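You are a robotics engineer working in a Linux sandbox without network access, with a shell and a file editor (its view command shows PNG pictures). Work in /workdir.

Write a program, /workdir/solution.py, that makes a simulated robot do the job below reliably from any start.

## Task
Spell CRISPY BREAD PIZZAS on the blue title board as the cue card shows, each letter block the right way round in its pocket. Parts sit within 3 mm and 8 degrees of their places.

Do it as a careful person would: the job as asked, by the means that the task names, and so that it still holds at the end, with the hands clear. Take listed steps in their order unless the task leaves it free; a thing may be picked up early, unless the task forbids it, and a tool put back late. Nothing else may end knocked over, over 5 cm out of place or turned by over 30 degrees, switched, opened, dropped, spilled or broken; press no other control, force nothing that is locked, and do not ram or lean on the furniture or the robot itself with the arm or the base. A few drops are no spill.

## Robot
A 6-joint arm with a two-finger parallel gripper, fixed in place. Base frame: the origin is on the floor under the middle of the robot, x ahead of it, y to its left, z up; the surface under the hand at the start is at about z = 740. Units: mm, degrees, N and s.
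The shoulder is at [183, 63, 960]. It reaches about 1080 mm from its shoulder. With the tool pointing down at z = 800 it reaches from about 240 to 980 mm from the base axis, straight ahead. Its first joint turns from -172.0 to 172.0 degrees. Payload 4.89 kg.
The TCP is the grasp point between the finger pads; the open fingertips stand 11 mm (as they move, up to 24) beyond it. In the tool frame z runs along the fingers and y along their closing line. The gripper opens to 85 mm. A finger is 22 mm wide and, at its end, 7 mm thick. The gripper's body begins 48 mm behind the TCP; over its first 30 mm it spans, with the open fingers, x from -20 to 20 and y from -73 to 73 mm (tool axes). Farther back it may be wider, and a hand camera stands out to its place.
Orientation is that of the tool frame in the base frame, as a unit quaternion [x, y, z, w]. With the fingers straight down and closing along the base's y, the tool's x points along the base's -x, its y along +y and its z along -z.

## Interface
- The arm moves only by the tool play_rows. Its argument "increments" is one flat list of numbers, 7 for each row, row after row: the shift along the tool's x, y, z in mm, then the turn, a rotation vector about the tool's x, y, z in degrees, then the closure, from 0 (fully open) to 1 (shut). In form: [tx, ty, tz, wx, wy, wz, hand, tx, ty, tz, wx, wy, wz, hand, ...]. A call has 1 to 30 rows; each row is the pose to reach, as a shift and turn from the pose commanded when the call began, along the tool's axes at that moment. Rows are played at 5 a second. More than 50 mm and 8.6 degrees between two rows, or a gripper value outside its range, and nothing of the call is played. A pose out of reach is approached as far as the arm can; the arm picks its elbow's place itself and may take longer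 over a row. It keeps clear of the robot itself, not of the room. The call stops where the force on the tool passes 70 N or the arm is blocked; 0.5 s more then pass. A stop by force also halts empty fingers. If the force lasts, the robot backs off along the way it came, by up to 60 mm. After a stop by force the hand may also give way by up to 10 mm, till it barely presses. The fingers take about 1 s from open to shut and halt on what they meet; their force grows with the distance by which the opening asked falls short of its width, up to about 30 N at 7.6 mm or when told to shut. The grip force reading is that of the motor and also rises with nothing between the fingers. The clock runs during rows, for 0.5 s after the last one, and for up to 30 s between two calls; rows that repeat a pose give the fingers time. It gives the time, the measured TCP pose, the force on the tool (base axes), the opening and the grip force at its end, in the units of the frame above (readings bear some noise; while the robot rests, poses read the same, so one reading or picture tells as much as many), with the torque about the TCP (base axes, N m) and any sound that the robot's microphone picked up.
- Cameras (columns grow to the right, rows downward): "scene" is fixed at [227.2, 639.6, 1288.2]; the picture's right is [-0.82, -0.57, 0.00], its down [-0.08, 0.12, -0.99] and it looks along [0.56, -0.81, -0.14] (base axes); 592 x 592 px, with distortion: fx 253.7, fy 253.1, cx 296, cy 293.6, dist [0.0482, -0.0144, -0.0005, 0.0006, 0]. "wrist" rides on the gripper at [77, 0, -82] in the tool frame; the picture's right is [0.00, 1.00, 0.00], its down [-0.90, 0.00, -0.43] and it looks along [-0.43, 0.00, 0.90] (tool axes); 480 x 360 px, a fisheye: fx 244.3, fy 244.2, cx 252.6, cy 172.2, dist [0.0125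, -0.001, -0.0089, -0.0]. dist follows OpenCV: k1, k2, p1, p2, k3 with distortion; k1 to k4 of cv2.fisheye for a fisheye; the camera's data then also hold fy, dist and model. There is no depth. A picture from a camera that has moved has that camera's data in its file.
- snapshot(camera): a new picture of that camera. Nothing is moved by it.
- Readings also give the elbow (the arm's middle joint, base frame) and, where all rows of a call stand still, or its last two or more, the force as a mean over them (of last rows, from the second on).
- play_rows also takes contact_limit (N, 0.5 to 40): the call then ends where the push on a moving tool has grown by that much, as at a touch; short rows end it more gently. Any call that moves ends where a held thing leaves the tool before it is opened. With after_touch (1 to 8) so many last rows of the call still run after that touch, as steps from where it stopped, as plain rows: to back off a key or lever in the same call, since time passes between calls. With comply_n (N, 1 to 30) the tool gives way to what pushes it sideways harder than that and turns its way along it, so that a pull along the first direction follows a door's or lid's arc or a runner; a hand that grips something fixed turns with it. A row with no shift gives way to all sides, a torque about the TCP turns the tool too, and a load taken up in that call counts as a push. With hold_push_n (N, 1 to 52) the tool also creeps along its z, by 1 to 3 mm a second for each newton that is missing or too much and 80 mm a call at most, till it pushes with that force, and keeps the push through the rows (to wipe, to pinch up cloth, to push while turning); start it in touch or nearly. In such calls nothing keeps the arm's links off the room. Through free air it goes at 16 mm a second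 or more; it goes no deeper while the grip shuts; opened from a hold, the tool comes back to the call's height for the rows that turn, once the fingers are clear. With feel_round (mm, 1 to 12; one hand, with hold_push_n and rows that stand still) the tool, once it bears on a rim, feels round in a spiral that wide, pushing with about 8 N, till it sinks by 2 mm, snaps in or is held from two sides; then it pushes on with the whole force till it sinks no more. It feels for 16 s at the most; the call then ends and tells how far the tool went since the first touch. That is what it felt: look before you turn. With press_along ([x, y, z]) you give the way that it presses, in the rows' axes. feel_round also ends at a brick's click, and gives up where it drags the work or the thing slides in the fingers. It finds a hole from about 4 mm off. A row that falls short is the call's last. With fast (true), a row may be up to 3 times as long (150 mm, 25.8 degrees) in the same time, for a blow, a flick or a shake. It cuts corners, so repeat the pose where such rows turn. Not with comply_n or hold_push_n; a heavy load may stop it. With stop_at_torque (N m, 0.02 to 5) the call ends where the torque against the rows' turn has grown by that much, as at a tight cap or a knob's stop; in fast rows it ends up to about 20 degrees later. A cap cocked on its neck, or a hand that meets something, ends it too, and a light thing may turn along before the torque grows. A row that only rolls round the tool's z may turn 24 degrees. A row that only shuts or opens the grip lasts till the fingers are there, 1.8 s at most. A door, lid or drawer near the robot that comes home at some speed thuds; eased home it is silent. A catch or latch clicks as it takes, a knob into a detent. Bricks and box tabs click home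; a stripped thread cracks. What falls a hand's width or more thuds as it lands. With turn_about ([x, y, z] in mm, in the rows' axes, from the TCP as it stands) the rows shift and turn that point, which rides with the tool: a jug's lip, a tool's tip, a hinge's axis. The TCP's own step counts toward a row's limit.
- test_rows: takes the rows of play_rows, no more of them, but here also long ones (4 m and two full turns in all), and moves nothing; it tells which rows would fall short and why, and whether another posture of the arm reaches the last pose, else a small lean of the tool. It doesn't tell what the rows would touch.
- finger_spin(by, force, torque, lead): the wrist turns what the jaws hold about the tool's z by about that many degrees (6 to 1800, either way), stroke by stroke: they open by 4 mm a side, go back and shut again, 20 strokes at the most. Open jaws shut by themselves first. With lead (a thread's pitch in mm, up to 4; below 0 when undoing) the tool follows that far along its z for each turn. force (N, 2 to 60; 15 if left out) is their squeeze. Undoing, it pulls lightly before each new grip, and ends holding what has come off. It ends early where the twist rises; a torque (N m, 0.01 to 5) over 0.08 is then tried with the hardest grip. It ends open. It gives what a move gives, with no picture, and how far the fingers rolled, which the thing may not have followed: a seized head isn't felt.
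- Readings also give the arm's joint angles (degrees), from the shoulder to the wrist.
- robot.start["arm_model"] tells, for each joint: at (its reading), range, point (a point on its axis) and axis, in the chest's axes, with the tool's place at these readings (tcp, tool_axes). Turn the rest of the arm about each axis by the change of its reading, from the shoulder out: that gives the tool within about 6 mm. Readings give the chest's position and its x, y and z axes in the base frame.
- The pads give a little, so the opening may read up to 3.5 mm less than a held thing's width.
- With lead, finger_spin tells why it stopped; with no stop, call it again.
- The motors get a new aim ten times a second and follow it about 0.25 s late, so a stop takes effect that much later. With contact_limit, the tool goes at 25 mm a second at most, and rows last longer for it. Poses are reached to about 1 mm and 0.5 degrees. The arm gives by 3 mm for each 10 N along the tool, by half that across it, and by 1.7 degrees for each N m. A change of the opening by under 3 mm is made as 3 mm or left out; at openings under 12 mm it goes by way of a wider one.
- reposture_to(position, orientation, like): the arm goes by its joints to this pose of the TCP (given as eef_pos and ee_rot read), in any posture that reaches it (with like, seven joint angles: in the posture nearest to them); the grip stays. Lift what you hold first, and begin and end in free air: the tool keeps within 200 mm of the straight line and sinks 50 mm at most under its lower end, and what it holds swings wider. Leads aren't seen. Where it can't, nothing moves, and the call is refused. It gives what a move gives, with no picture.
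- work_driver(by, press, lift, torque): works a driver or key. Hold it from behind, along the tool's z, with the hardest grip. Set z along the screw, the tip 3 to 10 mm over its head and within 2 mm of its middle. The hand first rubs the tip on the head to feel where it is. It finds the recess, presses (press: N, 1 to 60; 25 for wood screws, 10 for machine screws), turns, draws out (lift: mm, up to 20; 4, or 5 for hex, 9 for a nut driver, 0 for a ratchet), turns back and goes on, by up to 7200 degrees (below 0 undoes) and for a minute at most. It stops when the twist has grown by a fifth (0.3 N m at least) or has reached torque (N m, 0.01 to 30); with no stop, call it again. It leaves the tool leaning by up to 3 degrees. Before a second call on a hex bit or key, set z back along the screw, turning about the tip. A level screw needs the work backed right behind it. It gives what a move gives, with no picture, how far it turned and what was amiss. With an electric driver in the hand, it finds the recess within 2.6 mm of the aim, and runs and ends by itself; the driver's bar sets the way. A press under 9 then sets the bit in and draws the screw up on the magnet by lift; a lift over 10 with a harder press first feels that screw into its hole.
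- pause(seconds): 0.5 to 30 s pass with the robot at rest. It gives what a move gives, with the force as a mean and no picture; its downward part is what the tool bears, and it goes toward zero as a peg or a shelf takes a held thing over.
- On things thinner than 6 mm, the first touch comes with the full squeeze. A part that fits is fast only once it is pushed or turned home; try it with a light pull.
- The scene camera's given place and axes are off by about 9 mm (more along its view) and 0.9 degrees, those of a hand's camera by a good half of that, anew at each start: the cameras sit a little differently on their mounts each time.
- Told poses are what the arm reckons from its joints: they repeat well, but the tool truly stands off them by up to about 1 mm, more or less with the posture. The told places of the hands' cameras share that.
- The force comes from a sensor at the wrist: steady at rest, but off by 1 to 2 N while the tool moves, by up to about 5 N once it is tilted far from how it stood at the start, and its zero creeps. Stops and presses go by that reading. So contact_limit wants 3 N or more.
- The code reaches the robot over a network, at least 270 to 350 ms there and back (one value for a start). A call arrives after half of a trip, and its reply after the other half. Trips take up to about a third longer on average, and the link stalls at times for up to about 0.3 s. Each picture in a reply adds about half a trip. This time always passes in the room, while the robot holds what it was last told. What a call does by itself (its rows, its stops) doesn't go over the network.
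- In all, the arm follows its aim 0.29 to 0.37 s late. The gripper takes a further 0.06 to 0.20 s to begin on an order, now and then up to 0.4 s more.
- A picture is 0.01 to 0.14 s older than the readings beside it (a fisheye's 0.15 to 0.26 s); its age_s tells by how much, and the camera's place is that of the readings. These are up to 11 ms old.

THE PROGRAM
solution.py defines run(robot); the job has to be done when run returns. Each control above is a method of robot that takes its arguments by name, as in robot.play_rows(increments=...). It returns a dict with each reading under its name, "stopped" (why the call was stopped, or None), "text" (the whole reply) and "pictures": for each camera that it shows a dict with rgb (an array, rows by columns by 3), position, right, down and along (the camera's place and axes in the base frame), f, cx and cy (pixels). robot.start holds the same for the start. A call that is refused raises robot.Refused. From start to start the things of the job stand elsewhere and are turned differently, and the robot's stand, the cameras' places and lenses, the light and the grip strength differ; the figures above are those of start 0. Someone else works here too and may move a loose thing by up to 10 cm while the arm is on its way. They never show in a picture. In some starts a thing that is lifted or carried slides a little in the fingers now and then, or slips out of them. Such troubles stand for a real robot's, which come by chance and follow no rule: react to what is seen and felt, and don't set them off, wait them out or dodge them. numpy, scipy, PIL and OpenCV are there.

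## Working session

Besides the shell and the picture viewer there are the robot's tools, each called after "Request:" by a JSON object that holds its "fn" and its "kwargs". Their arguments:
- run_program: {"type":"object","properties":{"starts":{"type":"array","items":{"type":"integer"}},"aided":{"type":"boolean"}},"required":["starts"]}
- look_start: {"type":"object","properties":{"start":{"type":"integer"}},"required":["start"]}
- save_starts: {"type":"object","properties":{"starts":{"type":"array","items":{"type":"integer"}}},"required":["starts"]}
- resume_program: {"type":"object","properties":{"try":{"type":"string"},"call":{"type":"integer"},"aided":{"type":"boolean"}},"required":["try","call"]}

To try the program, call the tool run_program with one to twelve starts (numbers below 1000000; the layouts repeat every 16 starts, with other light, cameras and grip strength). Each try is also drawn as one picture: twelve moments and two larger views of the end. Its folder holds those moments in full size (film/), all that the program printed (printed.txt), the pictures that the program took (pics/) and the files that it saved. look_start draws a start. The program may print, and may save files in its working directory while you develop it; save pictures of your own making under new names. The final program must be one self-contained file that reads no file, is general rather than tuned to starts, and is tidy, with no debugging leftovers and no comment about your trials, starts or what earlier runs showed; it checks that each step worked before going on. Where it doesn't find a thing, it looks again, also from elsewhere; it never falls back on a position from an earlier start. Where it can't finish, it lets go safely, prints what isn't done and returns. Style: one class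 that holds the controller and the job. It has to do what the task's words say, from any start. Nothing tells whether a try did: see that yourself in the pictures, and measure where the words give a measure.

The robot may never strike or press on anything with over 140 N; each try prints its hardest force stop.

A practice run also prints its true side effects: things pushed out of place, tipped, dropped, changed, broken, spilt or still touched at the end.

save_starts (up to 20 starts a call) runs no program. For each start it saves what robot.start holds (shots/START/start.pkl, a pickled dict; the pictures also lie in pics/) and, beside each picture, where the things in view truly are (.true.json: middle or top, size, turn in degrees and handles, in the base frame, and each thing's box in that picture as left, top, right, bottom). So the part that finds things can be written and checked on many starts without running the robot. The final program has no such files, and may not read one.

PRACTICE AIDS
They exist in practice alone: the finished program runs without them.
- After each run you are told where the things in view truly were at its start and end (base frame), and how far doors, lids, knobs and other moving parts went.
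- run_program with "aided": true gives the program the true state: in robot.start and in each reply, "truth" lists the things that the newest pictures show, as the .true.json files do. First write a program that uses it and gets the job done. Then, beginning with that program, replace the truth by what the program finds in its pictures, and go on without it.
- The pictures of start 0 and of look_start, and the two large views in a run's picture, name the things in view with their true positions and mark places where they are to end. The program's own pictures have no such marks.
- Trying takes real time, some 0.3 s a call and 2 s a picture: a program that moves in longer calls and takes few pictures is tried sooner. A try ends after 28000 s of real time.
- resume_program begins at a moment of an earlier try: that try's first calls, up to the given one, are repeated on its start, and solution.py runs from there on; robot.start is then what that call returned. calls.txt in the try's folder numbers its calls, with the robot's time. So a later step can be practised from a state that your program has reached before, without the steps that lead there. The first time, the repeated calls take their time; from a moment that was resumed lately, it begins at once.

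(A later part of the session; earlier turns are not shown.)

```bash
cd /workdir && cat build.sh && cat src/a_head.py && cat src/b_vision.py
```

```text
#!/bin/bash
cd /workdir
cat src/[a-d]_*.py > solution.py
for f in "$@"; do cat $f >> solution.py; done
python3 -m py_compile solution.py && wc -l solution.py
"""Spell CRISPY BREAD PIZZAS on the title board with the letter blocks.

The wrist camera is calibrated on the board. Each block is then read, gripped across its
letter's height, measured in the fingers above its pocket and lowered in under a force guard;
if it meets the rim, it feels its way in. Blocks that lie askew, on the wrong face or where no
grip can seat them are first set down on a free spot. At the end every pocket is checked.

Poses are 4 x 4 matrices; units are mm, degrees and N. Board and block frames have x along
the reading direction, y toward the top of the letters and z out of the lettered face.
"""

from collections import Counter
from itertools import product
from types import SimpleNamespace

import cv2
import numpy as np
from numpy.linalg import inv, norm
from scipy.optimize import least_squares
from scipy.spatial.transform import Rotation

# The title and its board, whose frame lies in the middle of the top face.
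WORDS = ("CRISPY", "BREAD", "PIZZAS")
ROW_Y = (40.0, -16.0, -72.0)
POCKET_PITCH, POCKET_HALF, POCKET_DEPTH = 38.0, 16.1, 6.0
POCKETS = [(letter, (i - (len(word) - 1) / 2) * POCKET_PITCH, y)
           for word, y in zip(WORDS, ROW_Y) for i, letter in enumerate(word)]
BOARD_HALF = np.array([128.0, 105.0, 11.0])
HEADING_HALF, HEADING_Y = (88.0, 7.0), 81.0
TABLE_Z, TRAY_FLOOR = 740.0, 4.0

# The cue card leans back on its stand; its frame lies in the middle of its blue panel.
CARD_HALF = np.array([155.0, 118.0, 4.0])
CARD_PANEL_HALF = np.array([113.0, 77.5])
CARD_LEAN, CARD_PANEL_Z = 30.0, 83.0

# The blocks, with the outlines of their letters in tenths of a millimetre about the middle.
BLOCK_HALF, ON_SIDE_HALF = np.array([15.0, 15.0, 9.0]), np.array([15.0, 9.0, 15.0])
GLYPHS = {
    "A": "-96,-99 -24,99 24,99 96,-99 59,-99 39,-48 -39,-48 -59,-99; -32,-19 32,-19 0,72",
    "B": "-84,-99 -84,99 19,99 45,94 63,85 75,70 79,50 73,26 50,5 77,-11 89,-28 91,-50 80,-77 "
         "60,-91 30,-99; -46,-10 18,-10 43,-20 52,-42 43,-63 22,-71 -46,-71; "
         "-46,72 10,72 32,64 41,45 32,25 12,18 -46,18",
    "C": "-28,95 -59,79 -81,49 -90,0 -83,-44 -67,-72 -35,-93 3,-100 43,-94 73,-76 91,-48 59,-35 "
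         "45,-57 24,-69 -1,-71 -23,-64 -39,-49 -52,-6 -48,31 -33,57 -7,69 13,70 31,66 45,57 "
         "57,38 89,49 72,77 44,94 12,100",
    "D": "-84,99 -84,-99 0,-99 32,-93 58,-79 79,-54 91,-22 92,8 82,50 53,83 23,95 -15,99; "
         "-46,71 -7,71 18,66 35,54 48,36 54,4 49,-26 36,-51 16,-66 -5,-70 -46,-70",
    "E": "-77,99 77,99 77,71 -39,71 -39,15 68,15 68,-13 -39,-13 -39,-71 84,-71 84,-99 -77,-99",
    "I": "-19,99 19,99 19,-99 -19,-99",
    "K": "-85,99 -47,99 -47,5 48,99 90,99 6,15 97,-99 55,-99 -19,-7 -47,-29 -47,-99 -85,-99",
    "O": "0,100 38,94 71,71 88,39 94,0 88,-39 71,-71 38,-94 0,-100 -38,-94 -71,-71 -88,-39 "
         "-94,0 -88,39 -71,71 -38,94; 0,71 27,65 47,45 56,0 47,-45 27,-65 0,-71 -27,-65 "
         "-47,-45 -56,0 -47,45 -27,65",
    "P": "-77,99 20,99 42,96 62,87 77,72 85,48 84,23 74,-1 57,-17 41,-24 20,-27 -38,-27 -38,-99 "
         "-77,-99; -39,71 12,71 33,64 44,52 47,34 42,17 30,6 12,1 -39,1",
    "R": "-86,99 25,99 58,90 77,75 86,55 85,25 74,4 42,-15 97,-99 54,-99 5,-23 -46,-23 -46,-99 "
         "-86,-99; -46,71 15,71 37,64 47,50 47,28 34,12 18,7 -46,7",
    "S": "-46,92 -64,79 -74,62 -76,38 -69,19 -58,7 -39,-3 13,-16 31,-23 42,-33 44,-49 33,-66 "
         "11,-72 -14,-71 -33,-64 -49,-42 -84,-48 -70,-78 -45,-93 -20,-99 22,-99 58,-87 72,-74 "
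         "81,-54 82,-34 74,-14 50,5 28,13 -12,22 -34,33 -40,51 -32,66 -13,73 8,74 29,66 43,47 "
         "76,54 66,78 50,90 25,99 -14,100",
    "T": "-84,99 84,99 84,71 19,71 19,-99 -19,-99 -19,71 -84,71",
    "Y": "-90,99 -51,99 0,12 51,99 90,99 19,-18 19,-99 -19,-99 -19,-18",
    "Z": "-68,99 72,99 72,71 -39,-71 79,-71 79,-99 -79,-99 -79,-71 34,71 -68,71",
}
TWO_WAY_LETTERS = "ISZ"

# The arm: first axis, shoulder height, usable stretch of both links, wrist offsets, roll range.
ARM_AXIS, SHOULDER_Z, MIN_STRETCH, MAX_STRETCH = np.array([60.0, 0.0, 0.0]), 960.0, 180.0, 806.0
WRIST_SIDE, WRIST_LINK, WRIST_TO_TCP, WRIST_RADIUS, MAX_ROLL = 133.0, 100.0, 242.0, 60.0, 166.0

# The hand: its openings, how far the fingertips pass the TCP at an opening, a finger's section
# as (outward from the pad, back from the tip), and spheres round body and camera as (x, y, z, r).
WIDE, AROUND, SNUG, SQUEEZE = 85.2, 44.0, 37.0, 18.0
TIP_AT_GAP = ((0.0, 30.0, 44.0, 85.0), (24.0, 23.5, 21.9, 11.0))
FINGER_SECTION = [(0, 0), (7, 0), (0, 7), (7.5, 7), (0, 15), (8, 15), (0, 25), (10, 25), (0, 37),
                  (16, 37), (30, 55), (40, 75)]
HAND_SPHERES = [(0, 0, -100, 42), (0, 0, -140, 42), (0, 0, -190, 45), (0, 0, -242, 60),
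                (84, 0, -96, 26), (50, 0, -115, 18), (-55, 0, -112, 28)]
MAX_TILT = 52.0

# Heights over the board's face: a carried block's underside, empty fingertips, and the TCP for
# a close look, a search and an overview.
CARRY, PASS, CLOSE_LOOK, SEARCH_LOOK, OVERVIEW = 24.0, 40.0, 62.0, 130.0, 340.0
# Views of the board for the calibration: offset from its middle, height, and the camera's direction.
CALIBRATION_VIEWS = [((0, 80), 130, 0), ((0, -80), 100, 0), ((0, -40), 90, -80), ((0, 40), 90, 80),
                     ((0, 0), CLOSE_LOOK, 0)]
TOUCH, SEAT_PUSH = 4.5, 7.0         # forces that end a guarded descent
SLANT_BIAS = 0.8                    # a held block, seen aslant, looks this much farther off than it is
MAX_STEPS, MAX_SETBACKS = 120, 24

UP = np.array([0.0, 0.0, 1.0])
WOOD = np.array([1.1, 1.0, 0.8])    # the table's colour in a balanced picture
UNKNOWN, BLUE, WARM = 0, 1, 2       # colours in a picture; wood, trays and blocks are warm
BARE, LEAD, COVERED = 1, 2, 3       # cells of the table's chart; trays and letters are leads
CHART_CELL = 6.0
INK = 0.15                          # redness from which a pixel belongs to a letter
POLAR_RADII, POLAR_STEPS = np.linspace(0.15, 2.1, 14), 72


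def pose(shift=(0, 0, 0), turn=(0, 0, 0)):
    """A pose from a position and a rotation vector."""
    out = np.eye(4)
    out[:3, :3] = Rotation.from_rotvec(np.asarray(turn, float), degrees=True).as_matrix()
    out[:3, 3] = shift
    return out


def frame(origin, x, z):
    """A pose whose z axis is z and whose x axis is as near to x as it can be."""
    z = unit(z)
    x = unit(x - np.dot(x, z) * z)
    out = np.eye(4)
    out[:3] = np.column_stack([x, np.cross(z, x), z, origin])
    return out


def between(a, b):
    """Shift and rotation vector that lead from pose a to pose b, in a's axes."""
    step = inv(a) @ b
    return np.r_[step[:3, 3], Rotation.from_matrix(step[:3, :3]).as_rotvec(degrees=True)]


def is_near(a, b, distance, angle):
    step = between(a, b)
    return norm(step[:3]) < distance and norm(step[3:]) < angle


def apply(where, points):
    return np.asarray(points, float) @ where[:3, :3].T + where[:3, 3]


def raised(where, height):
    return pose(UP * height) @ where


def pointing_down(point, yaw):
    """A tool pose whose camera looks in the direction yaw."""
    return pose(point, UP * yaw) @ np.diag([-1.0, 1.0, -1.0, 1.0])


def unit(v):
    v = np.asarray(v, float)
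    return v / np.maximum(norm(v, axis=-1, keepdims=True), 1e-9)


def heading(v):
    return np.degrees(np.arctan2(v[1], v[0]))


def tilt(v):
    """Angle of a unit vector from straight up."""
    return np.degrees(np.arccos(np.clip(v[2], -1, 1)))


def apart(a, b):
    """Level distance between points."""
    return norm(np.asarray(a)[..., :2] - np.asarray(b)[..., :2], axis=-1)


def grid(xs, ys, z=0.0):
    x, y = np.meshgrid(xs, ys)
    return np.stack([x, y, np.full(x.shape, float(z))], -1)


def lattice(where, half=BLOCK_HALF):
    """Corners of a box and the middles of its edges and faces."""
    return apply(where, np.array(list(product((-1, 0, 1), repeat=3))) * half)


def underside(where):
    """Height of a block's lowest corner."""
    return lattice(where)[:, 2].min()


def box_distance(points, where, half):
    """Signed distance from points to a box."""
    over = np.abs((points - where[:3, 3]) @ where[:3, :3]) - half
    return norm(np.maximum(over, 0), axis=-1) + np.minimum(over.max(-1), 0)


def likeness(a, b):
    """Normalised correlation of two patches."""
    return float(unit((a - a.mean()).ravel()) @ unit((b - b.mean()).ravel()))


def lookup(image, px, smooth=cv2.INTER_LINEAR):
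    """Values of an image at pixel positions of any shape; zero outside it."""
    flat = np.nan_to_num(px, nan=-9).astype(np.float32).reshape(-1, px.shape[-2], 2)
    return cv2.remap(image, flat, None, smooth).reshape(px.shape[:-1] + image.shape[2:])


def polar_print(ink, cell):
    """A letter's middle, size, and spectrum round that middle, from a square patch of ink."""
    m = cv2.moments(ink)
    if m["m00"] < 4:
        return None
    middle = np.array([m["m10"], m["m01"]]) / m["m00"]
    size = np.sqrt((m["mu20"] + m["mu02"]) / m["m00"])
    angle = np.linspace(0, 2 * np.pi, POLAR_STEPS, endpoint=False)
    rings = middle + size * POLAR_RADII[:, None, None] * np.c_[np.cos(angle), np.sin(angle)]
    values = lookup(cv2.GaussianBlur(ink, (0, 0), 0.1 * size), rings)
    values = (values - np.average(values.mean(1), weights=POLAR_RADII)) * POLAR_RADII[:, None] ** 0.5
    return SimpleNamespace(middle=(middle - (len(ink) - 1) / 2) * cell, size=size * cell,
                           spectrum=np.fft.rfft(values / max(norm(values), 1e-9)))


def edge_table(rows):
    """Edge points: place, direction of the bright side, direction of the edge, normal of the face
    that the edge bounds, colour channel (3 is the darkest of the three) and kind."""
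    point, bright, along, normal, channel, kind = map(np.array, zip(*rows))
    return SimpleNamespace(point=point, bright=bright, along=along, normal=normal, channel=channel, kind=kind)


def rectangle_edges(where, half, spacing, sign, channel, kind):
    """Edge points round a rectangle that is darker (sign 1) or brighter (-1) inside."""
    for axis, side in product((0, 1), (-1, 1)):
        out, along = where[:3, axis] * side, where[:3, 1 - axis]
        span = half[1 - axis] - 3.0
        for s in np.linspace(-span, span, int(2 * span / spacing) + 1):
            yield where[:3, 3] + out * half[axis] + along * s, out * sign, along, where[:3, 2], channel, kind


def board_edges():
    rows = list(rectangle_edges(pose(), BOARD_HALF - 0.3, 5.0, 1, 0, "border"))
    for _, x, y in POCKETS:
        rows += rectangle_edges(pose([x, y, -0.8]), (POCKET_HALF,) * 2, 6.0, 1, 1, "rim")
    return edge_table(rows)


def block_edges(half):
    """The edges of a block's upper face and of its sides, which are slightly rounded."""
    rows = list(rectangle_edges(pose(UP * (half[2] - 0.2)), half, 2.5, -1, 3, "face"))
    for yaw in range(0, 360, 90):
        width, depth = half[1::-1] if yaw % 180 else half[:2]
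        side = pose(turn=UP * yaw) @ pose([0, -depth, 0], (90, 0, 0))
        rows += rectangle_edges(side, (width, half[2]), 2.5, -1, 3, "side")
    return rows


def glyph_model(outline):
    """Ink patch, polar print and edge points of a lettered block."""
    loops = [np.array([p.split(",") for p in loop.split()], float) / 10
             for loop in outline.split(";")]
    fine = np.zeros((384, 384), np.float32)
    cv2.fillPoly(fine, [np.round((loop * 8 + 191.5) * 16).astype(np.int32) for loop in loops],
                 1.0, shift=4)
    rows = block_edges(BLOCK_HALF)
    for loop in loops:
        for a, b in zip(loop, np.roll(loop, -1, 0)):
            along, count = unit(b - a), max(1, int(norm(b - a) / 1.6))
            out = np.array([along[1], -along[0]])
            col, row = np.round(((a + b) / 2 + 0.6 * out) * 8 + 191.5).astype(int)
            out *= -1 if fine[row, col] else 1
            rows += [(np.r_[a + (b - a) * (i + 0.5) / count, BLOCK_HALF[2] + 0.2],
                      np.r_[out, 0], np.r_[along, 0], UP, 1, "ink") for i in range(count)]
    ink = cv2.resize(fine, (96, 96), interpolation=cv2.INTER_AREA)
    return SimpleNamespace(face=cv2.GaussianBlur(ink, (0, 0), 1.2)[22:74, 22:74],
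                           print=polar_print(ink, 0.5), edges=edge_table(rows))


class Speller:
    """Drives the arm, reads the wrist camera and lays the title."""

    def __init__(self, robot):
        self.robot = robot
        self.reading = robot.start
        self.aim = self.tool()          # where the last command should have left the tool
        self.gap = WIDE                 # the opening last commanded
        self.mount = np.eye(4)          # the true wrist camera in the frame of the told one
        self.top = TABLE_Z + 2 * BOARD_HALF[2]      # height of the board's face
        self.board = None
        self.card = None
        self.gains = np.ones(3)         # white balance of the wrist camera
        self.wood = None                # tint and redness of the table
        self.filled = set()             # pockets in which the right block was seen seated
        self.blocks = []                # loose blocks: letter (None if hidden) and pose
        self.held = None                # the block in the fingers, posed in the tool frame
        self.lost = None                # where a block last went missing
        self.failed_grips = []          # tool poses at which a grip came to nothing
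        self.boxed_in = []              # blocks for which a close look showed no grip
        self.cells = grid(np.arange(200, 1300, CHART_CELL), np.arange(-900, 900, CHART_CELL), TABLE_Z)
        self.chart = np.zeros(self.cells.shape[:2], np.uint8)
        self.glyphs = {letter: glyph_model(outline) for letter, outline in GLYPHS.items()}
        self.board_edges = board_edges()

    @property
    def table(self):
        return self.top - 2 * BOARD_HALF[2]

    def tool(self):
        """The measured tool pose."""
        out = pose(self.reading["eef_pos"])
        out[:3, :3] = Rotation.from_quat(self.reading["ee_rot"]).as_matrix()
        return out

    # ----------------------------------------------------------------------- pictures

    def look(self):
        """Take a wrist picture and sort its pixels by colour."""
        shot = self.robot.snapshot(camera="wrist")["pictures"]["wrist"]
        rgb = np.float32(shot["rgb"] * self.gains)
        red, green, blue = cv2.split(cv2.GaussianBlur(rgb, (0, 0), 0.6))
        tint = (blue - red) / (blue + red + 60)
        warm = (tint < -0.05) & (red > 0.3 * np.percentile(rgb.max(2), 90))
        colour = np.select([tint > 0.2, warm], [BLUE, WARM], UNKNOWN).astype(np.uint8)
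        told = frame(shot["position"], shot["right"], shot["along"])
        return SimpleNamespace(
            rgb=rgb, tint=tint, colour=colour, redness=(red - 2 * green + blue) / (red + 50) * (red > blue),
            told=told, camera=told @ self.mount, tool=self.tool(), dist=np.asarray(shot["dist"]),
            focal=np.array([shot["f"], shot["fy"]]), centre=np.array([shot["cx"], shot["cy"]]))
< truncated lines 318-565 >
...index), block.pose)
        return (block.letter == POCKETS[index][0] and np.hypot(*error[:2]) < 4.5
                and abs(error[2]) < 2.6 and np.abs(error[3:]).max() < 6)

    def open_pockets(self, letter=None):
        return [i for i, pocket in enumerate(POCKETS)
                if i not in self.filled and letter in (None, pocket[0])]

    # -------------------------------------------------------------------------- table

    def note_ground(self, view):
        """Chart which parts of the table a picture shows bare and which may bear blocks."""
        px = self.project(view, self.cells)
        colour = lookup(view.colour, px, cv2.INTER_NEAREST)
        tint, redness = (lookup(cv2.blur(image, (3, 3)), px) for image in (view.tint, view.redness))
        if self.wood is None:
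            round_board = (colour == WARM) & (np.abs(self.board_distance(self.cells) - 70) < 50)
            if round_board.sum() < 50:
                return
            self.wood = np.percentile(tint[round_board], 65), np.percentile(redness[round_board], 35)
        kind = np.select([colour == BLUE, redness > self.wood[1] + 0.05, tint < self.wood[0] + 0.05],
                         [COVERED, LEAD, BARE], COVERED)
        eye = view.camera[:3, 3]
        seen = (colour != UNKNOWN) & (apart(self.cells, eye) < 1.7 * (eye[2] - self.table))
        self.chart[seen] = kind[seen]

    def over_table(self):
        """Which cells of the chart lie well inside the part of the table that has been seen."""
        bare = cv2.morphologyEx(np.uint8(self.chart == BARE), cv2.MORPH_OPEN, np.ones((5, 5)))
        inside = np.zeros_like(bare)
        if bare.any():
            cv2.fillConvexPoly(inside, cv2.convexHull(cv2.findNonZero(bare)), 1)
        return (cv2.erode(inside, np.ones((7, 7))) > 0) & (apart(self.cells, ARM_AXIS) < 1120)

    def free_spots(self, near):
        """A few bare places on the table within easy reach, the nearest first."""
        bare = cv2.medianBlur(np.uint8(self.chart == BARE), 3)
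        room = cv2.distanceTransform(bare, cv2.DIST_L2, 3) * CHART_CELL
        good = ((room > 42) & (np.abs(apart(self.cells, ARM_AXIS) - 560) < 190)
                & (self.board_distance(self.cells) > 60))
        for block in self.blocks:
            good &= apart(self.cells, block.pose[:3, 3]) > 75
        points, spots = self.cells[good], []
        while len(points) and len(spots) < 4:
            spots.append(points[apart(points, near).argmin()])
            points = points[apart(points, spots[-1]) > 70]
        return spots

    def floors_at(self, point):
        """The heights at which a block may rest at a point."""
        if self.board_distance(point) < 0:
            return np.array([self.top - POCKET_DEPTH, self.top])
        return np.array([self.table, self.table + TRAY_FLOOR])

    # ------------------------------------------------------------------------- blocks

    def red_marks(self, view):
        """The blobs of ink in a picture that are large enough to read: mask, pixel and rough place."""
        count, labels, stats, middles = cv2.connectedComponentsWithStats(np.uint8(view.redness > INK))
        marks = []
        for i in range(1, count):
            place = self.cast(view, middles[i], UP * self.top)
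            scale = view.focal[0] / norm(place - view.camera[:3, 3])
            if scale > 0.8 and 12 < stats[i, cv2.CC_STAT_AREA] / scale ** 2 < 900:
                marks.append(SimpleNamespace(mask=labels == i, px=middles[i], place=place))
        return marks

    def read_mark(self, view, mark, normals):
        """The block whose letter a red blob is, if its face looks along one of the normals."""
        near = cv2.dilate(np.uint8(mark.mask), np.ones((5, 5))) > 0
        strength = view.rgb[..., 0] - view.rgb[..., 1]
        ink = np.float32(np.clip(2 * strength / np.percentile(strength[mark.mask], 85) - 0.5, 0, 1) * near)
        eye, side = view.camera[:3, 3], (np.arange(72) - 35.5) * 0.7
        guesses = []
        for normal in normals:
            facing = np.dot(unit(eye - mark.place), normal)
            if facing < max(0.35, 0.58 * norm(eye - mark.place) / view.focal[0]):
                continue
            plane = frame(mark.place, np.cross(normal, (0.3, 0.2, 1.0)), normal)
            seen = polar_print(self.sample(view, ink, apply(plane, grid(side, side))), 0.7)
            for letter, glyph in self.glyphs.items() if seen else ():
                match = np.fft.irfft((seen.spectrum * glyph.print.spectrum.conj()).sum(0))
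                middle = eye + (apply(plane, [*seen.middle, 0]) - eye) * glyph.print.size / seen.size
                if self.table - 15 < middle[2] < self.top + 70:
                    turn = match.argmax() * 360 / POLAR_STEPS
                    face = frame(middle, plane[:3, 0], normal) @ pose(turn=UP * turn)
                    guesses.append((match.max(), letter, face @ pose([*-glyph.print.middle, -BLOCK_HALF[2]])))
        guesses.sort(key=lambda guess: -guess[0])
        found = [self.fit_block(view, letter, where) for match, letter, where in guesses[:4]
                 if match > max(0.6, guesses[0][0] - 0.06)]
        return max(filter(None, found), key=lambda block: block.match, default=None)

    def fit_block(self, view, letter, where):
        """Refine a block's pose, or give None if the picture shows no such block there."""
        glyph = self.glyphs[letter]
        where, seen = self.fit(view, where, glyph.edges, (2.5, 1.8, 1.5), (20, 20, 20, 8, 8, 20))
        side = (np.arange(52) - 25.5) * 0.5
        face = self.sample(view, view.rgb, apply(where, grid(side, side, BLOCK_HALF[2])))
        if letter in TWO_WAY_LETTERS:
            # These letters barely show which end is up; the wood's dark streak runs below the middle.
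            margins = face[:, np.r_[0:6, 46:52]].mean(1)
            yellow = margins[:, 0] / (margins[:, 2] + 1)
            if yellow[29:37].mean() > yellow[15:23].mean():
                where, face = where @ pose(turn=UP * 180), face[::-1, ::-1]
        match = -likeness(face[..., 1] / (face[..., 0] + 1), glyph.face)
        outline = (seen.fits & (seen.kind != "ink")).sum()
        hidden = np.percentile(face[..., 0], 4) < 0.5 * np.median(face[..., 0])
        if match < 0.88 or outline < 10 or hidden or not self.table - 8 < underside(where) < self.top + 45:
            return None
        return SimpleNamespace(letter=letter, pose=where, match=match)

    def settle(self, view, block):
        """Refit a block that lies flat at the height of the table, a tray, a pocket or the board."""
        middle = block.pose[:3, 3]
        heights = self.floors_at(middle) + BLOCK_HALF[2]
        height = heights[np.abs(heights - middle[2]).argmin()]
        distance = norm(middle - view.camera[:3, 3])
        if tilt(block.pose[:3, 2]) < distance / 26 and abs(height - middle[2]) < distance / 40:
            place = self.cast(view, self.project(view, middle), UP * height)
            block.pose = self.fit(view, frame(place, block.pose[:3, 0], UP), self.glyphs[block.letter].edges,
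                                  (1.5,), (9, 9, 0.1, 0.05, 0.05, 9))[0]

    def note_blocks(self, view, tipped_near):
        """Read the blocks in a picture; view.loose and view.seated tell what it showed."""
        tipped = [pose(turn=UP * yaw)[:3, :3] @ pose(turn=(0, angle, 0))[:3, 2]
                  for angle, step in ((30, 45), (60, 30), (90, 20)) for yaw in range(0, 360, step)]
        read, view.loose, view.seated = [], [], set()
        for mark in self.red_marks(view):
            block = self.read_mark(view, mark, [UP])
            if block is None and tipped_near is not None and apart(mark.place, tipped_near) < 130:
                block = self.read_mark(view, mark, tipped)
            if block is not None and not self.overlaps(block, read):
                self.settle(view, block)
                if self.may_rest(block) and (view.shows_board or not self.on_board(block)):
                    read.append(block)
        seats = np.array([self.seat(i)[:3, 3] for i in range(len(POCKETS))])
        for block in read:
            distances = norm(seats - block.pose[:3, 3], axis=1)
            index = int(distances.argmin())
            if self.sits_in(block, index) and norm(seats[index] - view.camera[:3, 3]) < 185:
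                view.seated.add(index)
            elif index not in self.filled or distances[index] > 11:
                view.loose.append(block)
        self.filled |= view.seated
        self.blocks = view.loose + [old for old in self.blocks
                                    if not self.overlaps(old, read) and not self.is_gone(view, old)]

    def may_rest(self, block):
        """Whether a reading puts a block where one can be, neither sunk in the board nor in the air."""
        low, high = self.floors_at(block.pose[:3, 3])
        return low - (4 if self.on_board(block) else 8) <= underside(block.pose) < high + 24

    @staticmethod
    def overlaps(block, others):
        return any(norm(block.pose[:3, 3] - other.pose[:3, 3]) < 16 for other in others)

    def is_gone(self, view, block):
        """Whether a picture clearly shows no letter where a known block should show one."""
        eye, side = view.camera[:3, 3] - block.pose[:3, 3], np.linspace(-13, 13, 14)
        if block.letter is None or norm(eye) > 280 or np.dot(unit(eye), block.pose[:3, 2]) < 0.6:
            return False
        px = self.project(view, apply(block.pose, grid(side, side, BLOCK_HALF[2])))
        clear = lookup(view.colour, px, cv2.INTER_NEAREST) != UNKNOWN
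        return clear.mean() > 0.9 and lookup(view.redness, px).max() < 0.9 * INK

    def note_blank(self, view, near, reach):
        """Find a block near a point that hides its letter, lying face down or on its side."""
        pale = cv2.GaussianBlur(view.rgb.min(2), (0, 0), 0.7) * (view.redness < INK)
        side = np.arange(-reach - 24, reach + 25, 2.0)
        stances = [*product([BLOCK_HALF], range(0, 90, 10)), *product([ON_SIDE_HALF], range(0, 180, 10))]
        guesses = []
        for half, yaw in stances:
            width, depth, height = half.astype(int)
            plane = pose([*near[:2], self.floors_at(near).mean() + 2 * height], UP * yaw)
            points = apply(plane, grid(side, side))
            patch = self.sample(view, pale, points)
            inside = cv2.erode(patch, np.ones((depth - 2, width - 2)))
            strips = cv2.blur(patch, (width - 4, 1)), cv2.blur(patch, (1, depth - 4))
            outside = np.max([np.roll(strips[axis], sign * (span // 2 + 3), axis)
                              for axis, span in enumerate((depth, width)) for sign in (-1, 1)], 0)
            contrast = (inside - outside) / (inside + 30) * (apart(points, near) < reach)
            contrast[self.sample(view, view.tint, points) > 0.03] = 0
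            best = np.unravel_index(contrast.argmax(), contrast.shape)
            guesses.append((contrast[best], points[best], yaw, half))
        guesses.sort(key=lambda guess: -guess[0])
        known = [b for b in self.blocks if b.letter] + [SimpleNamespace(pose=self.seat(i)) for i in self.filled]
        found = [block for contrast, *guess in guesses[:4] if contrast > 0.04
                 for block in self.fit_blank(view, *guess) if not self.overlaps(block, known)]
        block = max(found, key=lambda block: block.match, default=None)
        if block is not None:
            self.blocks = [block] + [old for old in self.blocks if not self.overlaps(old, [block])]
        return block

    def fit_blank(self, view, point, yaw, half):
        """The ways, level or leaning, in which a block with a plain upper face fits a picture."""
        place = self.cast(view, self.project(view, point), UP * (self.floors_at(point).mean() + 2 * half[2]))
        edges = edge_table(block_edges(half))
        for lean in ((0, 0), (15, 0), (-15, 0), (0, 15), (0, -15)):
            play, favour = (10, 1.0) if any(lean) else (1, 1.25)
            guess = pose(place, UP * yaw) @ pose(turn=(*lean, 0)) @ pose(-UP * half[2])
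            where, seen = self.fit(view, guess, edges, (4, 3, 2, 1.5), (9, 9, 4, play, play, 9))
            match = favour * seen.fits.sum()
            if match < 0.95 * (edges.kind == "face").sum():
                continue
            if np.dot(where[:3, 1], place - view.camera[:3, 3]) < 0:
                where = where @ pose(turn=UP * 180)
            # A block on its side has its letter on the far side, unless the near one shows ink.
            near_side, side = where @ pose([0, -half[1], 0], (90, 0, 0)), np.linspace(-10, 10, 21)
            inked = self.sample(view, view.redness, apply(near_side, grid(side, side))).max() > 0.8 * INK
            turn = 180 if half is BLOCK_HALF else 90 if inked else -90
            yield SimpleNamespace(letter=None, pose=where @ pose(turn=(turn, 0, 0)), match=match)

    def read_held(self, view, expected):
        """Readings of the block in the fingers, each with how far from expected it may lie."""
        if self.held.letter:
            yield self.fit_block(view, self.held.letter, expected), (3.0, 8.0)
        face = apply(expected, UP * BLOCK_HALF[2])
        px = self.project(view, face)
        normals = [apply(pose(turn=view.tool[:3, 1] * angle), expected[:3, 2])
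                   for angle in (0, -15, 15, -30, 30)]
        for mark in sorted(self.red_marks(view), key=lambda mark: norm(mark.px - px))[:2]:
            if norm(mark.px - px) < 50:
                mark.place = self.cast(view, mark.px, face, expected[:3, 2])
                yield self.read_mark(view, mark, normals), (22.0, 181.0)

    def measure_held(self, view):
        """Update the pose of the held block in the tool frame; False if it cannot be read."""
        expected = view.tool @ self.held.pose
        for block, limits in self.read_held(view, expected):
            if block is None:
                continue
            where = block.pose
            if block.letter in TWO_WAY_LETTERS and np.dot(where[:3, 0], expected[:3, 0]) < -0.5:
                where = where @ pose(turn=UP * 180)
            if not is_near(expected, where, *limits):
                continue
            # Tilt and depth are known better from the grip than from a picture, unless they changed.
            edges, shift = self.glyphs[block.letter].edges, between(expected, where)
            if np.hypot(*shift[3:5]) < 4.5:
                level = expected @ pose([*shift[:2], 0], UP * shift[5])
                where = self.fit(view, level @ pose(UP * shift[2]), edges, (1.5,), (3, 3, 3, 0.02, 0.02, 3))[0]
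                if abs(between(expected, where)[2]) < 1.5:
                    where = self.fit(view, level, edges, (2, 1.5), (3, 3, 0.02, 0.02, 0.02, 3))[0]
            self.held = SimpleNamespace(letter=block.letter, pose=inv(view.tool) @ where)
            return True
        return False
```

```bash
cd /workdir && sed -n 60,320p src/b_vision.py
```

```text
        limited = np.minimum(angle, 1.3)
        bent = angle * np.polyval(np.r_[view.dist[::-1], 1], limited ** 2)
        return view.centre + view.focal * bent * unit(local[..., :2])

    @staticmethod
    def cast(view, px, origin, normal=UP):
        """Points in which the rays of pixels meet a plane; rays that miss it end far away."""
        flat = (np.asarray(px, float) - view.centre) / view.focal
        angle = bent = norm(flat, axis=-1, keepdims=True)
        for _ in range(5):
            angle = bent / np.polyval(np.r_[view.dist[::-1], 1], angle ** 2)
        rays = np.concatenate([unit(flat) * np.sin(angle), np.cos(angle)], -1) @ view.camera[:3, :3].T
        eye = view.camera[:3, 3]
        length = np.dot(origin - eye, normal) / (rays @ normal + 1e-12)
        return eye + rays * np.where(length > 0, length, 1e5)[..., None]

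    def sample(self, view, image, points, smooth=cv2.INTER_LINEAR):
        return lookup(image, self.project(view, points), smooth)

    def find_edges(self, view, where, edges, reach, colour):
        """Seek each edge point of a posed model within reach of where it should appear."""
        points = apply(where, edges.point)
        px = self.project(view, points)
        along = unit(self.project(view, points + edges.along @ where[:3, :3].T) - px)
        across = np.c_[along[:, 1], -along[:, 0]]
        scale = ((self.project(view, points + edges.bright @ where[:3, :3].T) - px) * across).sum(1)
        across *= np.sign(scale)[:, None]
        step = np.maximum(reach * np.abs(scale), 2.0)[:, None] / 12
        line = px[:, None] + across[:, None] * (step * np.arange(-13, 14))[..., None]
        rows = np.arange(len(px))
        profile = sum(lookup(view.rgb, line + along[:, None] * s, cv2.INTER_CUBIC) for s in (-1, 0, 1))
        profile = np.dstack([profile, profile.min(2)])[rows, :, edges.channel]
        rise = cv2.GaussianBlur(np.gradient(profile, axis=1), (5, 1), 1.0) / step
        peak = rise[:, 1:-1].argmax(1) + 1
        before, best, after = (rise[rows, peak + k] for k in (-1, 0, 1))
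        offset = peak - 13 + 0.5 * (before - after) / np.minimum(before - 2 * best + after, -1e-6)
        found = px + across * step * np.clip(offset, -13, 13)[:, None]

        eye = unit(apply(inv(where), view.camera[:3, 3]) - edges.point)
        facing, inward = (eye * edges.normal).sum(1), (eye * edges.bright).sum(1)
        sides = found[:, None] + across[:, None] * [[-2.2], [2.2]]
        dark, bright = lookup(colour, sides, cv2.INTER_NEAREST).T
        beyond = lookup(colour, found + 3.2 * across, cv2.INTER_NEAREST)
        shade, light = lookup(view.rgb, sides).min(2).T
        stark = (shade < 0.8 * light) & (lookup(view.redness, sides).max(1) < INK)
        visible = np.select(
            [edges.kind == kind for kind in ("rim", "border", "face", "side")],
            [(dark == BLUE) & (bright == BLUE) & (inward < 0.6 * facing),
             (dark == BLUE) & (beyond == WARM) & (inward < -0.05 * facing),
             stark, stark & (facing > 0.2) & (inward > 0.02)], True)
        visible &= ((line > 1) & (line < np.array(colour.shape[::-1]) - 2)).all((1, 2))
        good = visible & (best >= np.maximum(before, after)) & (best > 0.025 * profile.mean(1))
        return SimpleNamespace(point=edges.point[good], kind=edges.kind[good], px=found[good],
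                               across=across[good], scale=np.abs(scale[good]),
                               sought=edges.kind[visible])

    def misfit(self, view, where, seen, camera=None):
        """Distances in pixels between found edges and those of the posed model."""
        return ((seen.px - self.project(view, apply(where, seen.point), camera)) * seen.across).sum(1)

    def fit(self, view, guess, edges, reaches, sigma, colour=None):
        """Pose a model by its edges; sigma is how far it may stray from the guess in its own axes.

        Returns the pose and the edges found, with those that fit marked."""
        colour = view.colour if colour is None else colour
        x = np.zeros(7)
        for reach in reaches:
            seen = self.find_edges(view, guess @ pose(x[:3], x[3:6]), edges, reach, colour)
            swell = (seen.kind == "ink") * seen.scale
            slack = max(0.35, 0.3 * reach * np.median(np.r_[seen.scale, 1.0]) - 0.3)
            weight = np.ones(len(seen.px))

            def errors(x):
                return self.misfit(view, guess @ pose(x[:3], x[3:6]), seen) - x[6] * swell

            for _ in range(4):
                error = errors(x)
                weight = 1 / (1 + (error / slack) ** 2) / (2 * slack) ** 2
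                slopes = np.column_stack([(errors(x + d) - error) / 0.01 for d in np.eye(7) * 0.01])
                stiffness = np.r_[sigma, 0.2] ** -2.0
                x -= np.linalg.solve(slopes.T * weight @ slopes + np.diag(stiffness),
                                     slopes.T @ (weight * error) + stiffness * x)
        seen.fits = np.abs(errors(x)) < 0.8
        return guess @ pose(x[:3], x[3:6]), seen

    # ---------------------------------------------------------------- board and card

    def fit_board(self, view, guess, reaches, sigma):
        """The board's pose near a guess and the edges that show it, or None."""
        colour = view.colour.copy()
        for where in [b.pose for b in self.blocks] + [self.seat(i, guess) for i in self.filled]:
            if norm(where[:3, 3] - guess[:3, 3]) < 200:
                cv2.fillConvexPoly(colour, self.silhouette(view, where), UNKNOWN)
        where, seen = self.fit(view, guess, self.board_edges, reaches, sigma, colour=colour)
        if seen.fits.sum() < max(30, 0.5 * len(seen.sought)):
            return None
        for axis, side in product((0, 1), (-1, 1)):
            for margin, wrong in ((-7.0, WARM), (28.0, BLUE)):
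                strip = np.zeros((30, 3))
                strip[:, axis] = side * (BOARD_HALF[axis] + margin)
                strip[:, 1 - axis] = np.linspace(-0.9, 0.9, 30) * BOARD_HALF[1 - axis]
                strip[:, 2] = -2 * BOARD_HALF[2] * (margin > 0)
                near = self.sample(view, colour, apply(where, strip), cv2.INTER_NEAREST)
                hidden = margin > 0 and self.beyond_board(view, where, apply(where, strip))
                if ((near == wrong) & ~np.asarray(hidden)).sum() > max(6, 0.5 * (near != UNKNOWN).sum()):
                    return None
        return where, seen

    def beyond_board(self, view, where, points):
        """Which points on the table the board hides from the camera."""
        crossing = self.cast(view, self.project(view, points), where[:3, 3])
        return box_distance(crossing, where, BOARD_HALF + 6) < 0

    def search_board(self, view):
        """Find the board anywhere in a picture by its outline and heading."""
        cell, side = 5.0, np.arange(-40, 41) * 5.0
        below = view.camera[:3, 3]
        plane = grid(below[0] + np.arange(-700, 701, cell), below[1] + np.arange(-700, 701, cell), self.top)
        colour = self.sample(view, view.colour, plane, cv2.INTER_NEAREST)
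        outline = np.float32(colour == BLUE) - 0.5 * np.float32(colour == WARM)
        red = self.sample(view, view.rgb[..., 0].copy(), plane)
        if not (colour == BLUE).any():
            return None
        white = np.float32((red > 1.6 * np.median(red[colour == BLUE])) & (colour != WARM))
        guesses = []
        for yaw in range(-180, 180, 4):
            x, y, _ = np.moveaxis(apply(pose(turn=-UP * yaw), grid(side, side)), -1, 0)
            over = np.maximum(np.abs(x) - BOARD_HALF[0], np.abs(y) - BOARD_HALF[1])
            shape = np.float32(over < 0) - 1.5 * np.float32((over > 5) & (over < 30))
            words = np.float32((np.abs(x) < HEADING_HALF[0]) & (np.abs(y - HEADING_Y) < HEADING_HALF[1]))
            score = (cv2.matchTemplate(outline, shape, cv2.TM_CCORR)
                     + 2 * cv2.matchTemplate(white, words, cv2.TM_CCORR))
            _, best, _, (col, row) = cv2.minMaxLoc(score)
            guesses.append((best, yaw, plane[row + 40, col + 40]))
        _, yaw, middle = max(guesses, key=lambda guess: guess[0])
        fits = [self.fit_board(view, pose(middle, UP * (yaw + flip)), (14, 9, 5, 3, 2), (30, 30, 10, 1, 1, 6))
                for flip in (0, 180)]
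        return max(filter(None, fits), key=lambda fit: fit[1].fits.sum(), default=None)

    def track_board(self, view):
        """The board's pose in a picture, or None; it is recorded if the board has plainly moved."""
        fit = (self.fit_board(view, self.board, (3, 2, 1.5), (2, 2, 0.7, 0.15, 0.15, 1))
               or self.search_board(view))
        if fit is None:
            return None
        where, seen = fit
        if (np.abs(self.misfit(view, self.board, seen))[seen.fits] > 3.5).sum() > 3:
            self.put_board(where)
        return where

    def put_board(self, where):
        """Record the board's pose; if it has moved, what was known of loose blocks on it is void."""
        before, self.board = self.board, pose([*where[:2, 3], self.top], UP * heading(where[:3, 0]))
        if before is not None and not is_near(before, self.board, 6, 3):
            self.blocks = [b for b in self.blocks if not self.on_board(b)
                           and box_distance(b.pose[:3, 3], before, BOARD_HALF * (1, 1, 9)) > 0]

    def fit_card(self, view):
        """Update the cue card's pose from the outline of its blue panel."""
        def card(x):
            return (pose([x[0], x[1], self.table + CARD_PANEL_Z], UP * (x[2] - 90))
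                    @ pose(turn=(90 - CARD_LEAN, 0, 0)))

        def errors(x, px):
            where = card(x)
            flat = apply(inv(where), self.cast(view, px, where[:3, 3], where[:3, 2]))
            return np.minimum((np.abs(flat[:, :2]) - CARD_PANEL_HALF).max(1), 500)

        blue = np.uint8(view.colour == BLUE)
        blue[cv2.erode(view.rgb.max(2), np.ones((7, 7))) < 0.25 * np.median(view.rgb.max(2))] = 2
        contours = cv2.findContours(np.uint8(blue == 1), cv2.RETR_EXTERNAL, cv2.CHAIN_APPROX_NONE)[0]
        clear = cv2.dilate(blue, np.ones((3, 3))) < 2
        for contour in sorted(contours, key=len, reverse=True)[:3]:
            px = contour[:, 0]
            if len(px) < 150 or self.board_distance(self.cast(view, px.mean(0), self.board[:3, 3])) < 0:
                continue
            hull = cv2.convexHull(contour)
            px = np.array([p for p in px if clear[p[1], p[0]]
                           and cv2.pointPolygonTest(hull, p.astype(float), True) < 3], float)
            if len(px) < 100:
                continue
            middle = self.cast(view, px.mean(0), UP * (self.table + CARD_PANEL_Z))
            toward = heading(middle - view.camera[:3, 3])
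            best = min((least_squares(errors, [*middle[:2], toward + turn], args=(px,), loss="soft_l1")
                        for turn in (-35, 0, 35)), key=lambda result: result.cost)
            if np.median(np.abs(best.fun)) < 4:
                self.card = card(best.x)
                return True
        return False

    def board_distance(self, point):
        """Level distance of a point from the board; negative over it."""
        return box_distance(point, self.board, np.r_[BOARD_HALF[:2], 1e4])

    def on_board(self, block):
        return self.board_distance(block.pose[:3, 3]) < 8

    def seat(self, index, board=None):
        """The pose of a block that sits in a pocket."""
        _, x, y = POCKETS[index]
        return (self.board if board is None else board) @ pose([x, y, BLOCK_HALF[2] - POCKET_DEPTH])

    def sits_in(self, block, index):
        error = between(self.seat(index), block.pose)
        return (block.letter == POCKETS[index][0] and np.hypot(*error[:2]) < 4.5
                and abs(error[2]) < 2.6 and np.abs(error[3:]).max() < 6)

    def open_pockets(self, letter=None):
        return [i for i, pocket in enumerate(POCKETS)
                if i not in self.filled and letter in (None, pocket[0])]

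    # -------------------------------------------------------------------------- table

    def note_ground(self, view):
        """Chart which parts of the table a picture shows bare and which may bear blocks."""
        px = self.project(view, self.cells)
        colour = lookup(view.colour, px, cv2.INTER_NEAREST)
        tint, redness = (lookup(cv2.blur(image, (3, 3)), px) for image in (view.tint, view.redness))
        if self.wood is None:
            round_board = (colour == WARM) & (np.abs(self.board_distance(self.cells) - 70) < 50)
            if round_board.sum() < 50:
                return
            self.wood = np.percentile(tint[round_board], 65), np.percentile(redness[round_board], 35)
        kind = np.select([colour == BLUE, redness > self.wood[1] + 0.05, tint < self.wood[0] + 0.05],
                         [COVERED, LEAD, BARE], COVERED)
        eye = view.camera[:3, 3]
        seen = (colour != UNKNOWN) & (apart(self.cells, eye) < 1.7 * (eye[2] - self.table))
        self.chart[seen] = kind[seen]

    def over_table(self):
        """Which cells of the chart lie well inside the part of the table that has been seen."""
        bare = cv2.morphologyEx(np.uint8(self.chart == BARE), cv2.MORPH_OPEN, np.ones((5, 5)))
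        inside = np.zeros_like(bare)
        if bare.any():
            cv2.fillConvexPoly(inside, cv2.convexHull(cv2.findNonZero(bare)), 1)
        return (cv2.erode(inside, np.ones((7, 7))) > 0) & (apart(self.cells, ARM_AXIS) < 1120)

    def free_spots(self, near):
        """A few bare places on the table within easy reach, the nearest first."""
        bare = cv2.medianBlur(np.uint8(self.chart == BARE), 3)
        room = cv2.distanceTransform(bare, cv2.DIST_L2, 3) * CHART_CELL
        good = ((room > 42) & (np.abs(apart(self.cells, ARM_AXIS) - 560) < 190)
                & (self.board_distance(self.cells) > 60))
        for block in self.blocks:
            good &= apart(self.cells, block.pose[:3, 3]) > 75
        points, spots = self.cells[good], []
        while len(points) and len(spots) < 4:
            spots.append(points[apart(points, near).argmin()])
            points = points[apart(points, spots[-1]) > 70]
        return spots

    def floors_at(self, point):
        """The heights at which a block may rest at a point."""
        if self.board_distance(point) < 0:
            return np.array([self.top - POCKET_DEPTH, self.top])
        return np.array([self.table, self.table + TRAY_FLOOR])

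    # ------------------------------------------------------------------------- blocks

    def red_marks(self, view):
        """The blobs of ink in a picture that are large enough to read: mask, pixel and rough place."""
```

```bash
cd /workdir && cat src/c_motion.py
```

```text
    # -------------------------------------------------------------- reach and clearance

    @staticmethod
    def arm(tool):
        """How the arm stands for a tool pose: stretch, last joint's roll and its zero, wrist housings."""
        z = tool[:3, 2]
        wrist = tool[:3, 3] - WRIST_TO_TCP * z - ARM_AXIS
        radius = np.hypot(*wrist[:2])
        swing = np.arctan2(wrist[1], wrist[0]) - np.arcsin(WRIST_SIDE / max(radius, WRIST_SIDE))
        side = np.array([-np.sin(swing), np.cos(swing), 0.0])
        zero = unit(np.cross(side, z))
        corner = wrist + WRIST_LINK * zero
        forearm = corner - WRIST_SIDE * side
        return SimpleNamespace(
            radius=radius, stretch=norm(forearm - UP * SHOULDER_Z), zero=zero,
            roll=np.degrees(np.arctan2(np.dot(np.cross(zero, tool[:3, 0]), z), np.dot(zero, tool[:3, 0]))),
            housings=ARM_AXIS + np.array([corner, forearm]))

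    def reaches(self, tool, slack=0.0):
        arm = self.arm(tool)
        return (MIN_STRETCH - slack <= arm.stretch <= MAX_STRETCH + slack
                and abs(arm.roll) <= MAX_ROLL + slack and arm.radius > 260 - 10 * slack)

    def leaned(self, tool, pivot, limit=45):
        """The pose, leaned about a point just as far as the arm needs to stretch out to it."""
        axis = unit(np.cross(tool[:3, 3] - ARM_AXIS, UP))
        for angle in range(limit + 1):
            out = pose(pivot, axis * angle) @ pose(-pivot) @ tool
            if self.arm(out).stretch <= MAX_STRETCH:
                break
        return out

    def hand(self, tool, gap, grip=None):
        """Spheres (x, y, z, radius) that stand for the hand, the wrist and a block held by grip."""
        gap = max(gap, 2 * BLOCK_HALF[0])
        tip = np.interp(gap, *TIP_AT_GAP)
        spheres = np.array(HAND_SPHERES + [(x, side * (gap / 2 + out), tip - back, 0)
                                           for out, back in FINGER_SECTION for side in (-1, 1)
                                           for x in (-11, -5.5, 0, 5.5, 11)], float)
        if grip is not None:
            spheres = np.vstack([spheres, np.pad(lattice(grip), ((0, 0), (0, 1)))])
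        spheres[:, :3] = apply(tool, spheres[:, :3])
        return np.vstack([spheres, np.c_[self.arm(tool).housings, [WRIST_RADIUS] * 2]])

    def clearance(self, tool, gap, grip=None, target=None):
        """The least distance of the hand from the table and all known things but the target block."""
        spheres = self.hand(tool, gap, grip)
        floor = self.table + TRAY_FLOOR
        if target is not None:
            floor = np.clip(underside(target.pose), self.table, floor)
        blocks = [b.pose for b in self.blocks if b is not target] + [self.seat(i) for i in self.filled]
        boxes = [(where, BLOCK_HALF) for where in blocks if norm(where[:3, 3] - tool[:3, 3]) < 190]
        if self.board is not None:
            boxes.append((raised(self.board, -BOARD_HALF[2]), BOARD_HALF))
        if self.card is not None:
            boxes.append((self.card, CARD_HALF + 8))
        distances = [spheres[:, 2] - floor] + [box_distance(spheres[:, :3], *box) for box in boxes]
        return (np.min(distances, 0) - spheres[:, 3]).min()

    def lifted(self, tool, extra=0.0, grip=None):
        """The pose raised, if need be, to the height at which the hand travels."""
        grip = self.held.pose if self.held else grip
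        spheres = self.hand(tool, AROUND, grip)
        height = self.top + extra + (PASS if grip is None else CARRY)
        return raised(tool, max(0.0, height - (spheres[:, 2] - spheres[:, 3]).min()))

    # ------------------------------------------------------------------------- motion

    def play(self, poses, contact_limit=None):
        """Move through poses. True if a touch ended a guarded move; any other stop is a setback."""
        guard = {} if contact_limit is None else {"contact_limit": contact_limit}
        for first in range(0, len(poses), 20):
            part = poses[first:first + 20]
            rows = [[*between(self.aim, where), 1 - self.gap / WIDE] for where in part]
            self.reading = self.robot.play_rows(increments=np.ravel(rows).tolist(), **guard)
            stopped, tool = self.reading["stopped"], self.tool()
            offset = 0.3 * between(part[-1], tool)
            arrived = not stopped and is_near(part[-1], tool, 8, 4)
            self.aim = part[-1] @ pose(offset[:3], offset[3:]) if arrived else tool
            if self.held and (self.reading["finger_gap"] < 24 or "left the tool" in str(stopped)):
                self.held, self.lost = None, tool[:3, 3]
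                raise RuntimeError("a block slipped out of the fingers")
            if stopped and guard:
                return True
            if not arrived:
                raise RuntimeError(f"a move fell short: {stopped or 'out of reach'}")
        return False

    def path(self, start, end):
        """Rows from one pose to another; the wrist rolls the way that its range allows."""
        if is_near(start, end, 0.5, 0.3):
            return []
        rolls = self.arm(start).roll, self.arm(end).roll
        count = int(norm(end[:3, 3] - start[:3, 3]) / (25 if self.held else 42)) + 1
        while True:
            poses = []
            for share in np.arange(1, count + 1) / count:
                mix = (1 - share) * start + share * end
                mix[:3, 2] = unit(mix[:3, 2])
                poses.append(frame(mix[:3, 3], self.arm(mix).zero, mix[:3, 2])
                             @ pose(turn=UP * np.interp(share, (0, 1), rolls)))
            turn = max(norm(between(a, b)[3:]) for a, b in zip([start] + poses, poses))
            needed = np.ceil(max(count * turn, abs(rolls[1] - rolls[0]) / 2) / 7.6)
            if needed <= count:
                return poses
            count = int(needed)

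    def travel(self, target, gap=None):
        """Go to a pose in free air: up, across on the first route that is clear, and down."""
        if gap is not None and not self.held:
            self.gap = gap
        grip = self.held.pose if self.held else None
        routes, enough = [], min(5.0, self.clearance(target, self.gap, grip) - 0.5)
        for extra, inward in product((0, 40, 220), (0, 140)):
            ends = [self.lifted(where, extra) for where in (self.aim, target)]
            ends = [where if self.reaches(where, 4) else self.leaned(where, where[:3, 3]) for where in ends]
            detour = [pose(unit(ARM_AXIS - where[:3, 3] * (1, 1, 0)) * inward) @ where for where in ends]
            stops = [self.aim, ends[0], *detour, ends[1], target]
            legs = [self.path(a, b) for a, b in zip(stops, stops[1:])]
            room = min((self.clearance(where, self.gap, grip) if self.reaches(where, 6) else -50
                        for leg in legs[1:] for where in leg), default=50)
            routes.append((room, sum(legs, [])))
            if room > enough:
                break
        room, poses = max(routes, key=lambda route: route[0])
        if room < -8:
            raise RuntimeError("no clear way leads there")
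        self.play(poses + [target])

    def rise(self):
        """Go straight up to travelling height."""
        self.play(self.path(self.aim, self.lifted(self.aim)))

    def descend(self, target, contact_limit):
        """Come down on a pose from straight above; the height over it at which a touch ended that."""
        above = raised(target, max(0.0, self.aim[2, 3] - target[2, 3]))
        if not is_near(self.aim, above, 8, 6):
            self.travel(self.lifted(target))
        height = max(0.0, self.aim[2, 3] - target[2, 3])
        heights = np.r_[np.arange(height, 12, -4.5), np.arange(min(height, 10), 0, -2.0), 0.0]
        if self.play([raised(target, h) for h in heights], contact_limit):
            return self.tool()[2, 3] - target[2, 3]
        return None

    def feel_round(self):
        """Let a block that bears on a pocket's rim feel its way in."""
        self.reading = self.robot.play_rows(
            increments=[0, 0, 0, 0, 0, 0, 1 - self.gap / WIDE] * 3, hold_push_n=SEAT_PUSH, feel_round=3,
            press_along=(-self.aim[2, :3]).tolist())
        self.aim = self.tool()

    def set_gap(self, gap):
        self.gap = gap
        self.play([self.aim])

    def go_look(self, point, height, yaw, gap=WIDE):
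        """Bring the camera over a point, facing as near to the direction yaw as there is room for."""
        point = np.r_[point[:2], self.top]
        grip = self.held.pose if self.held else None
        for back, turn in product((0, 50, 120), sorted(range(-180, 180, 15), key=abs)):
            spot = point + UP * (height + back / 2) + unit(ARM_AXIS - point * (1, 1, 0)) * back
            tool = self.leaned(pointing_down(spot, yaw + turn), point)
            if self.reaches(tool) and self.clearance(tool, gap, grip) > 8:
                return self.travel(tool, gap)
        raise RuntimeError("there is no room for a look")

    def facing(self, tool=None):
        """The direction in which the camera faces."""
        return heading(-(self.aim if tool is None else tool)[:3, 0])
```

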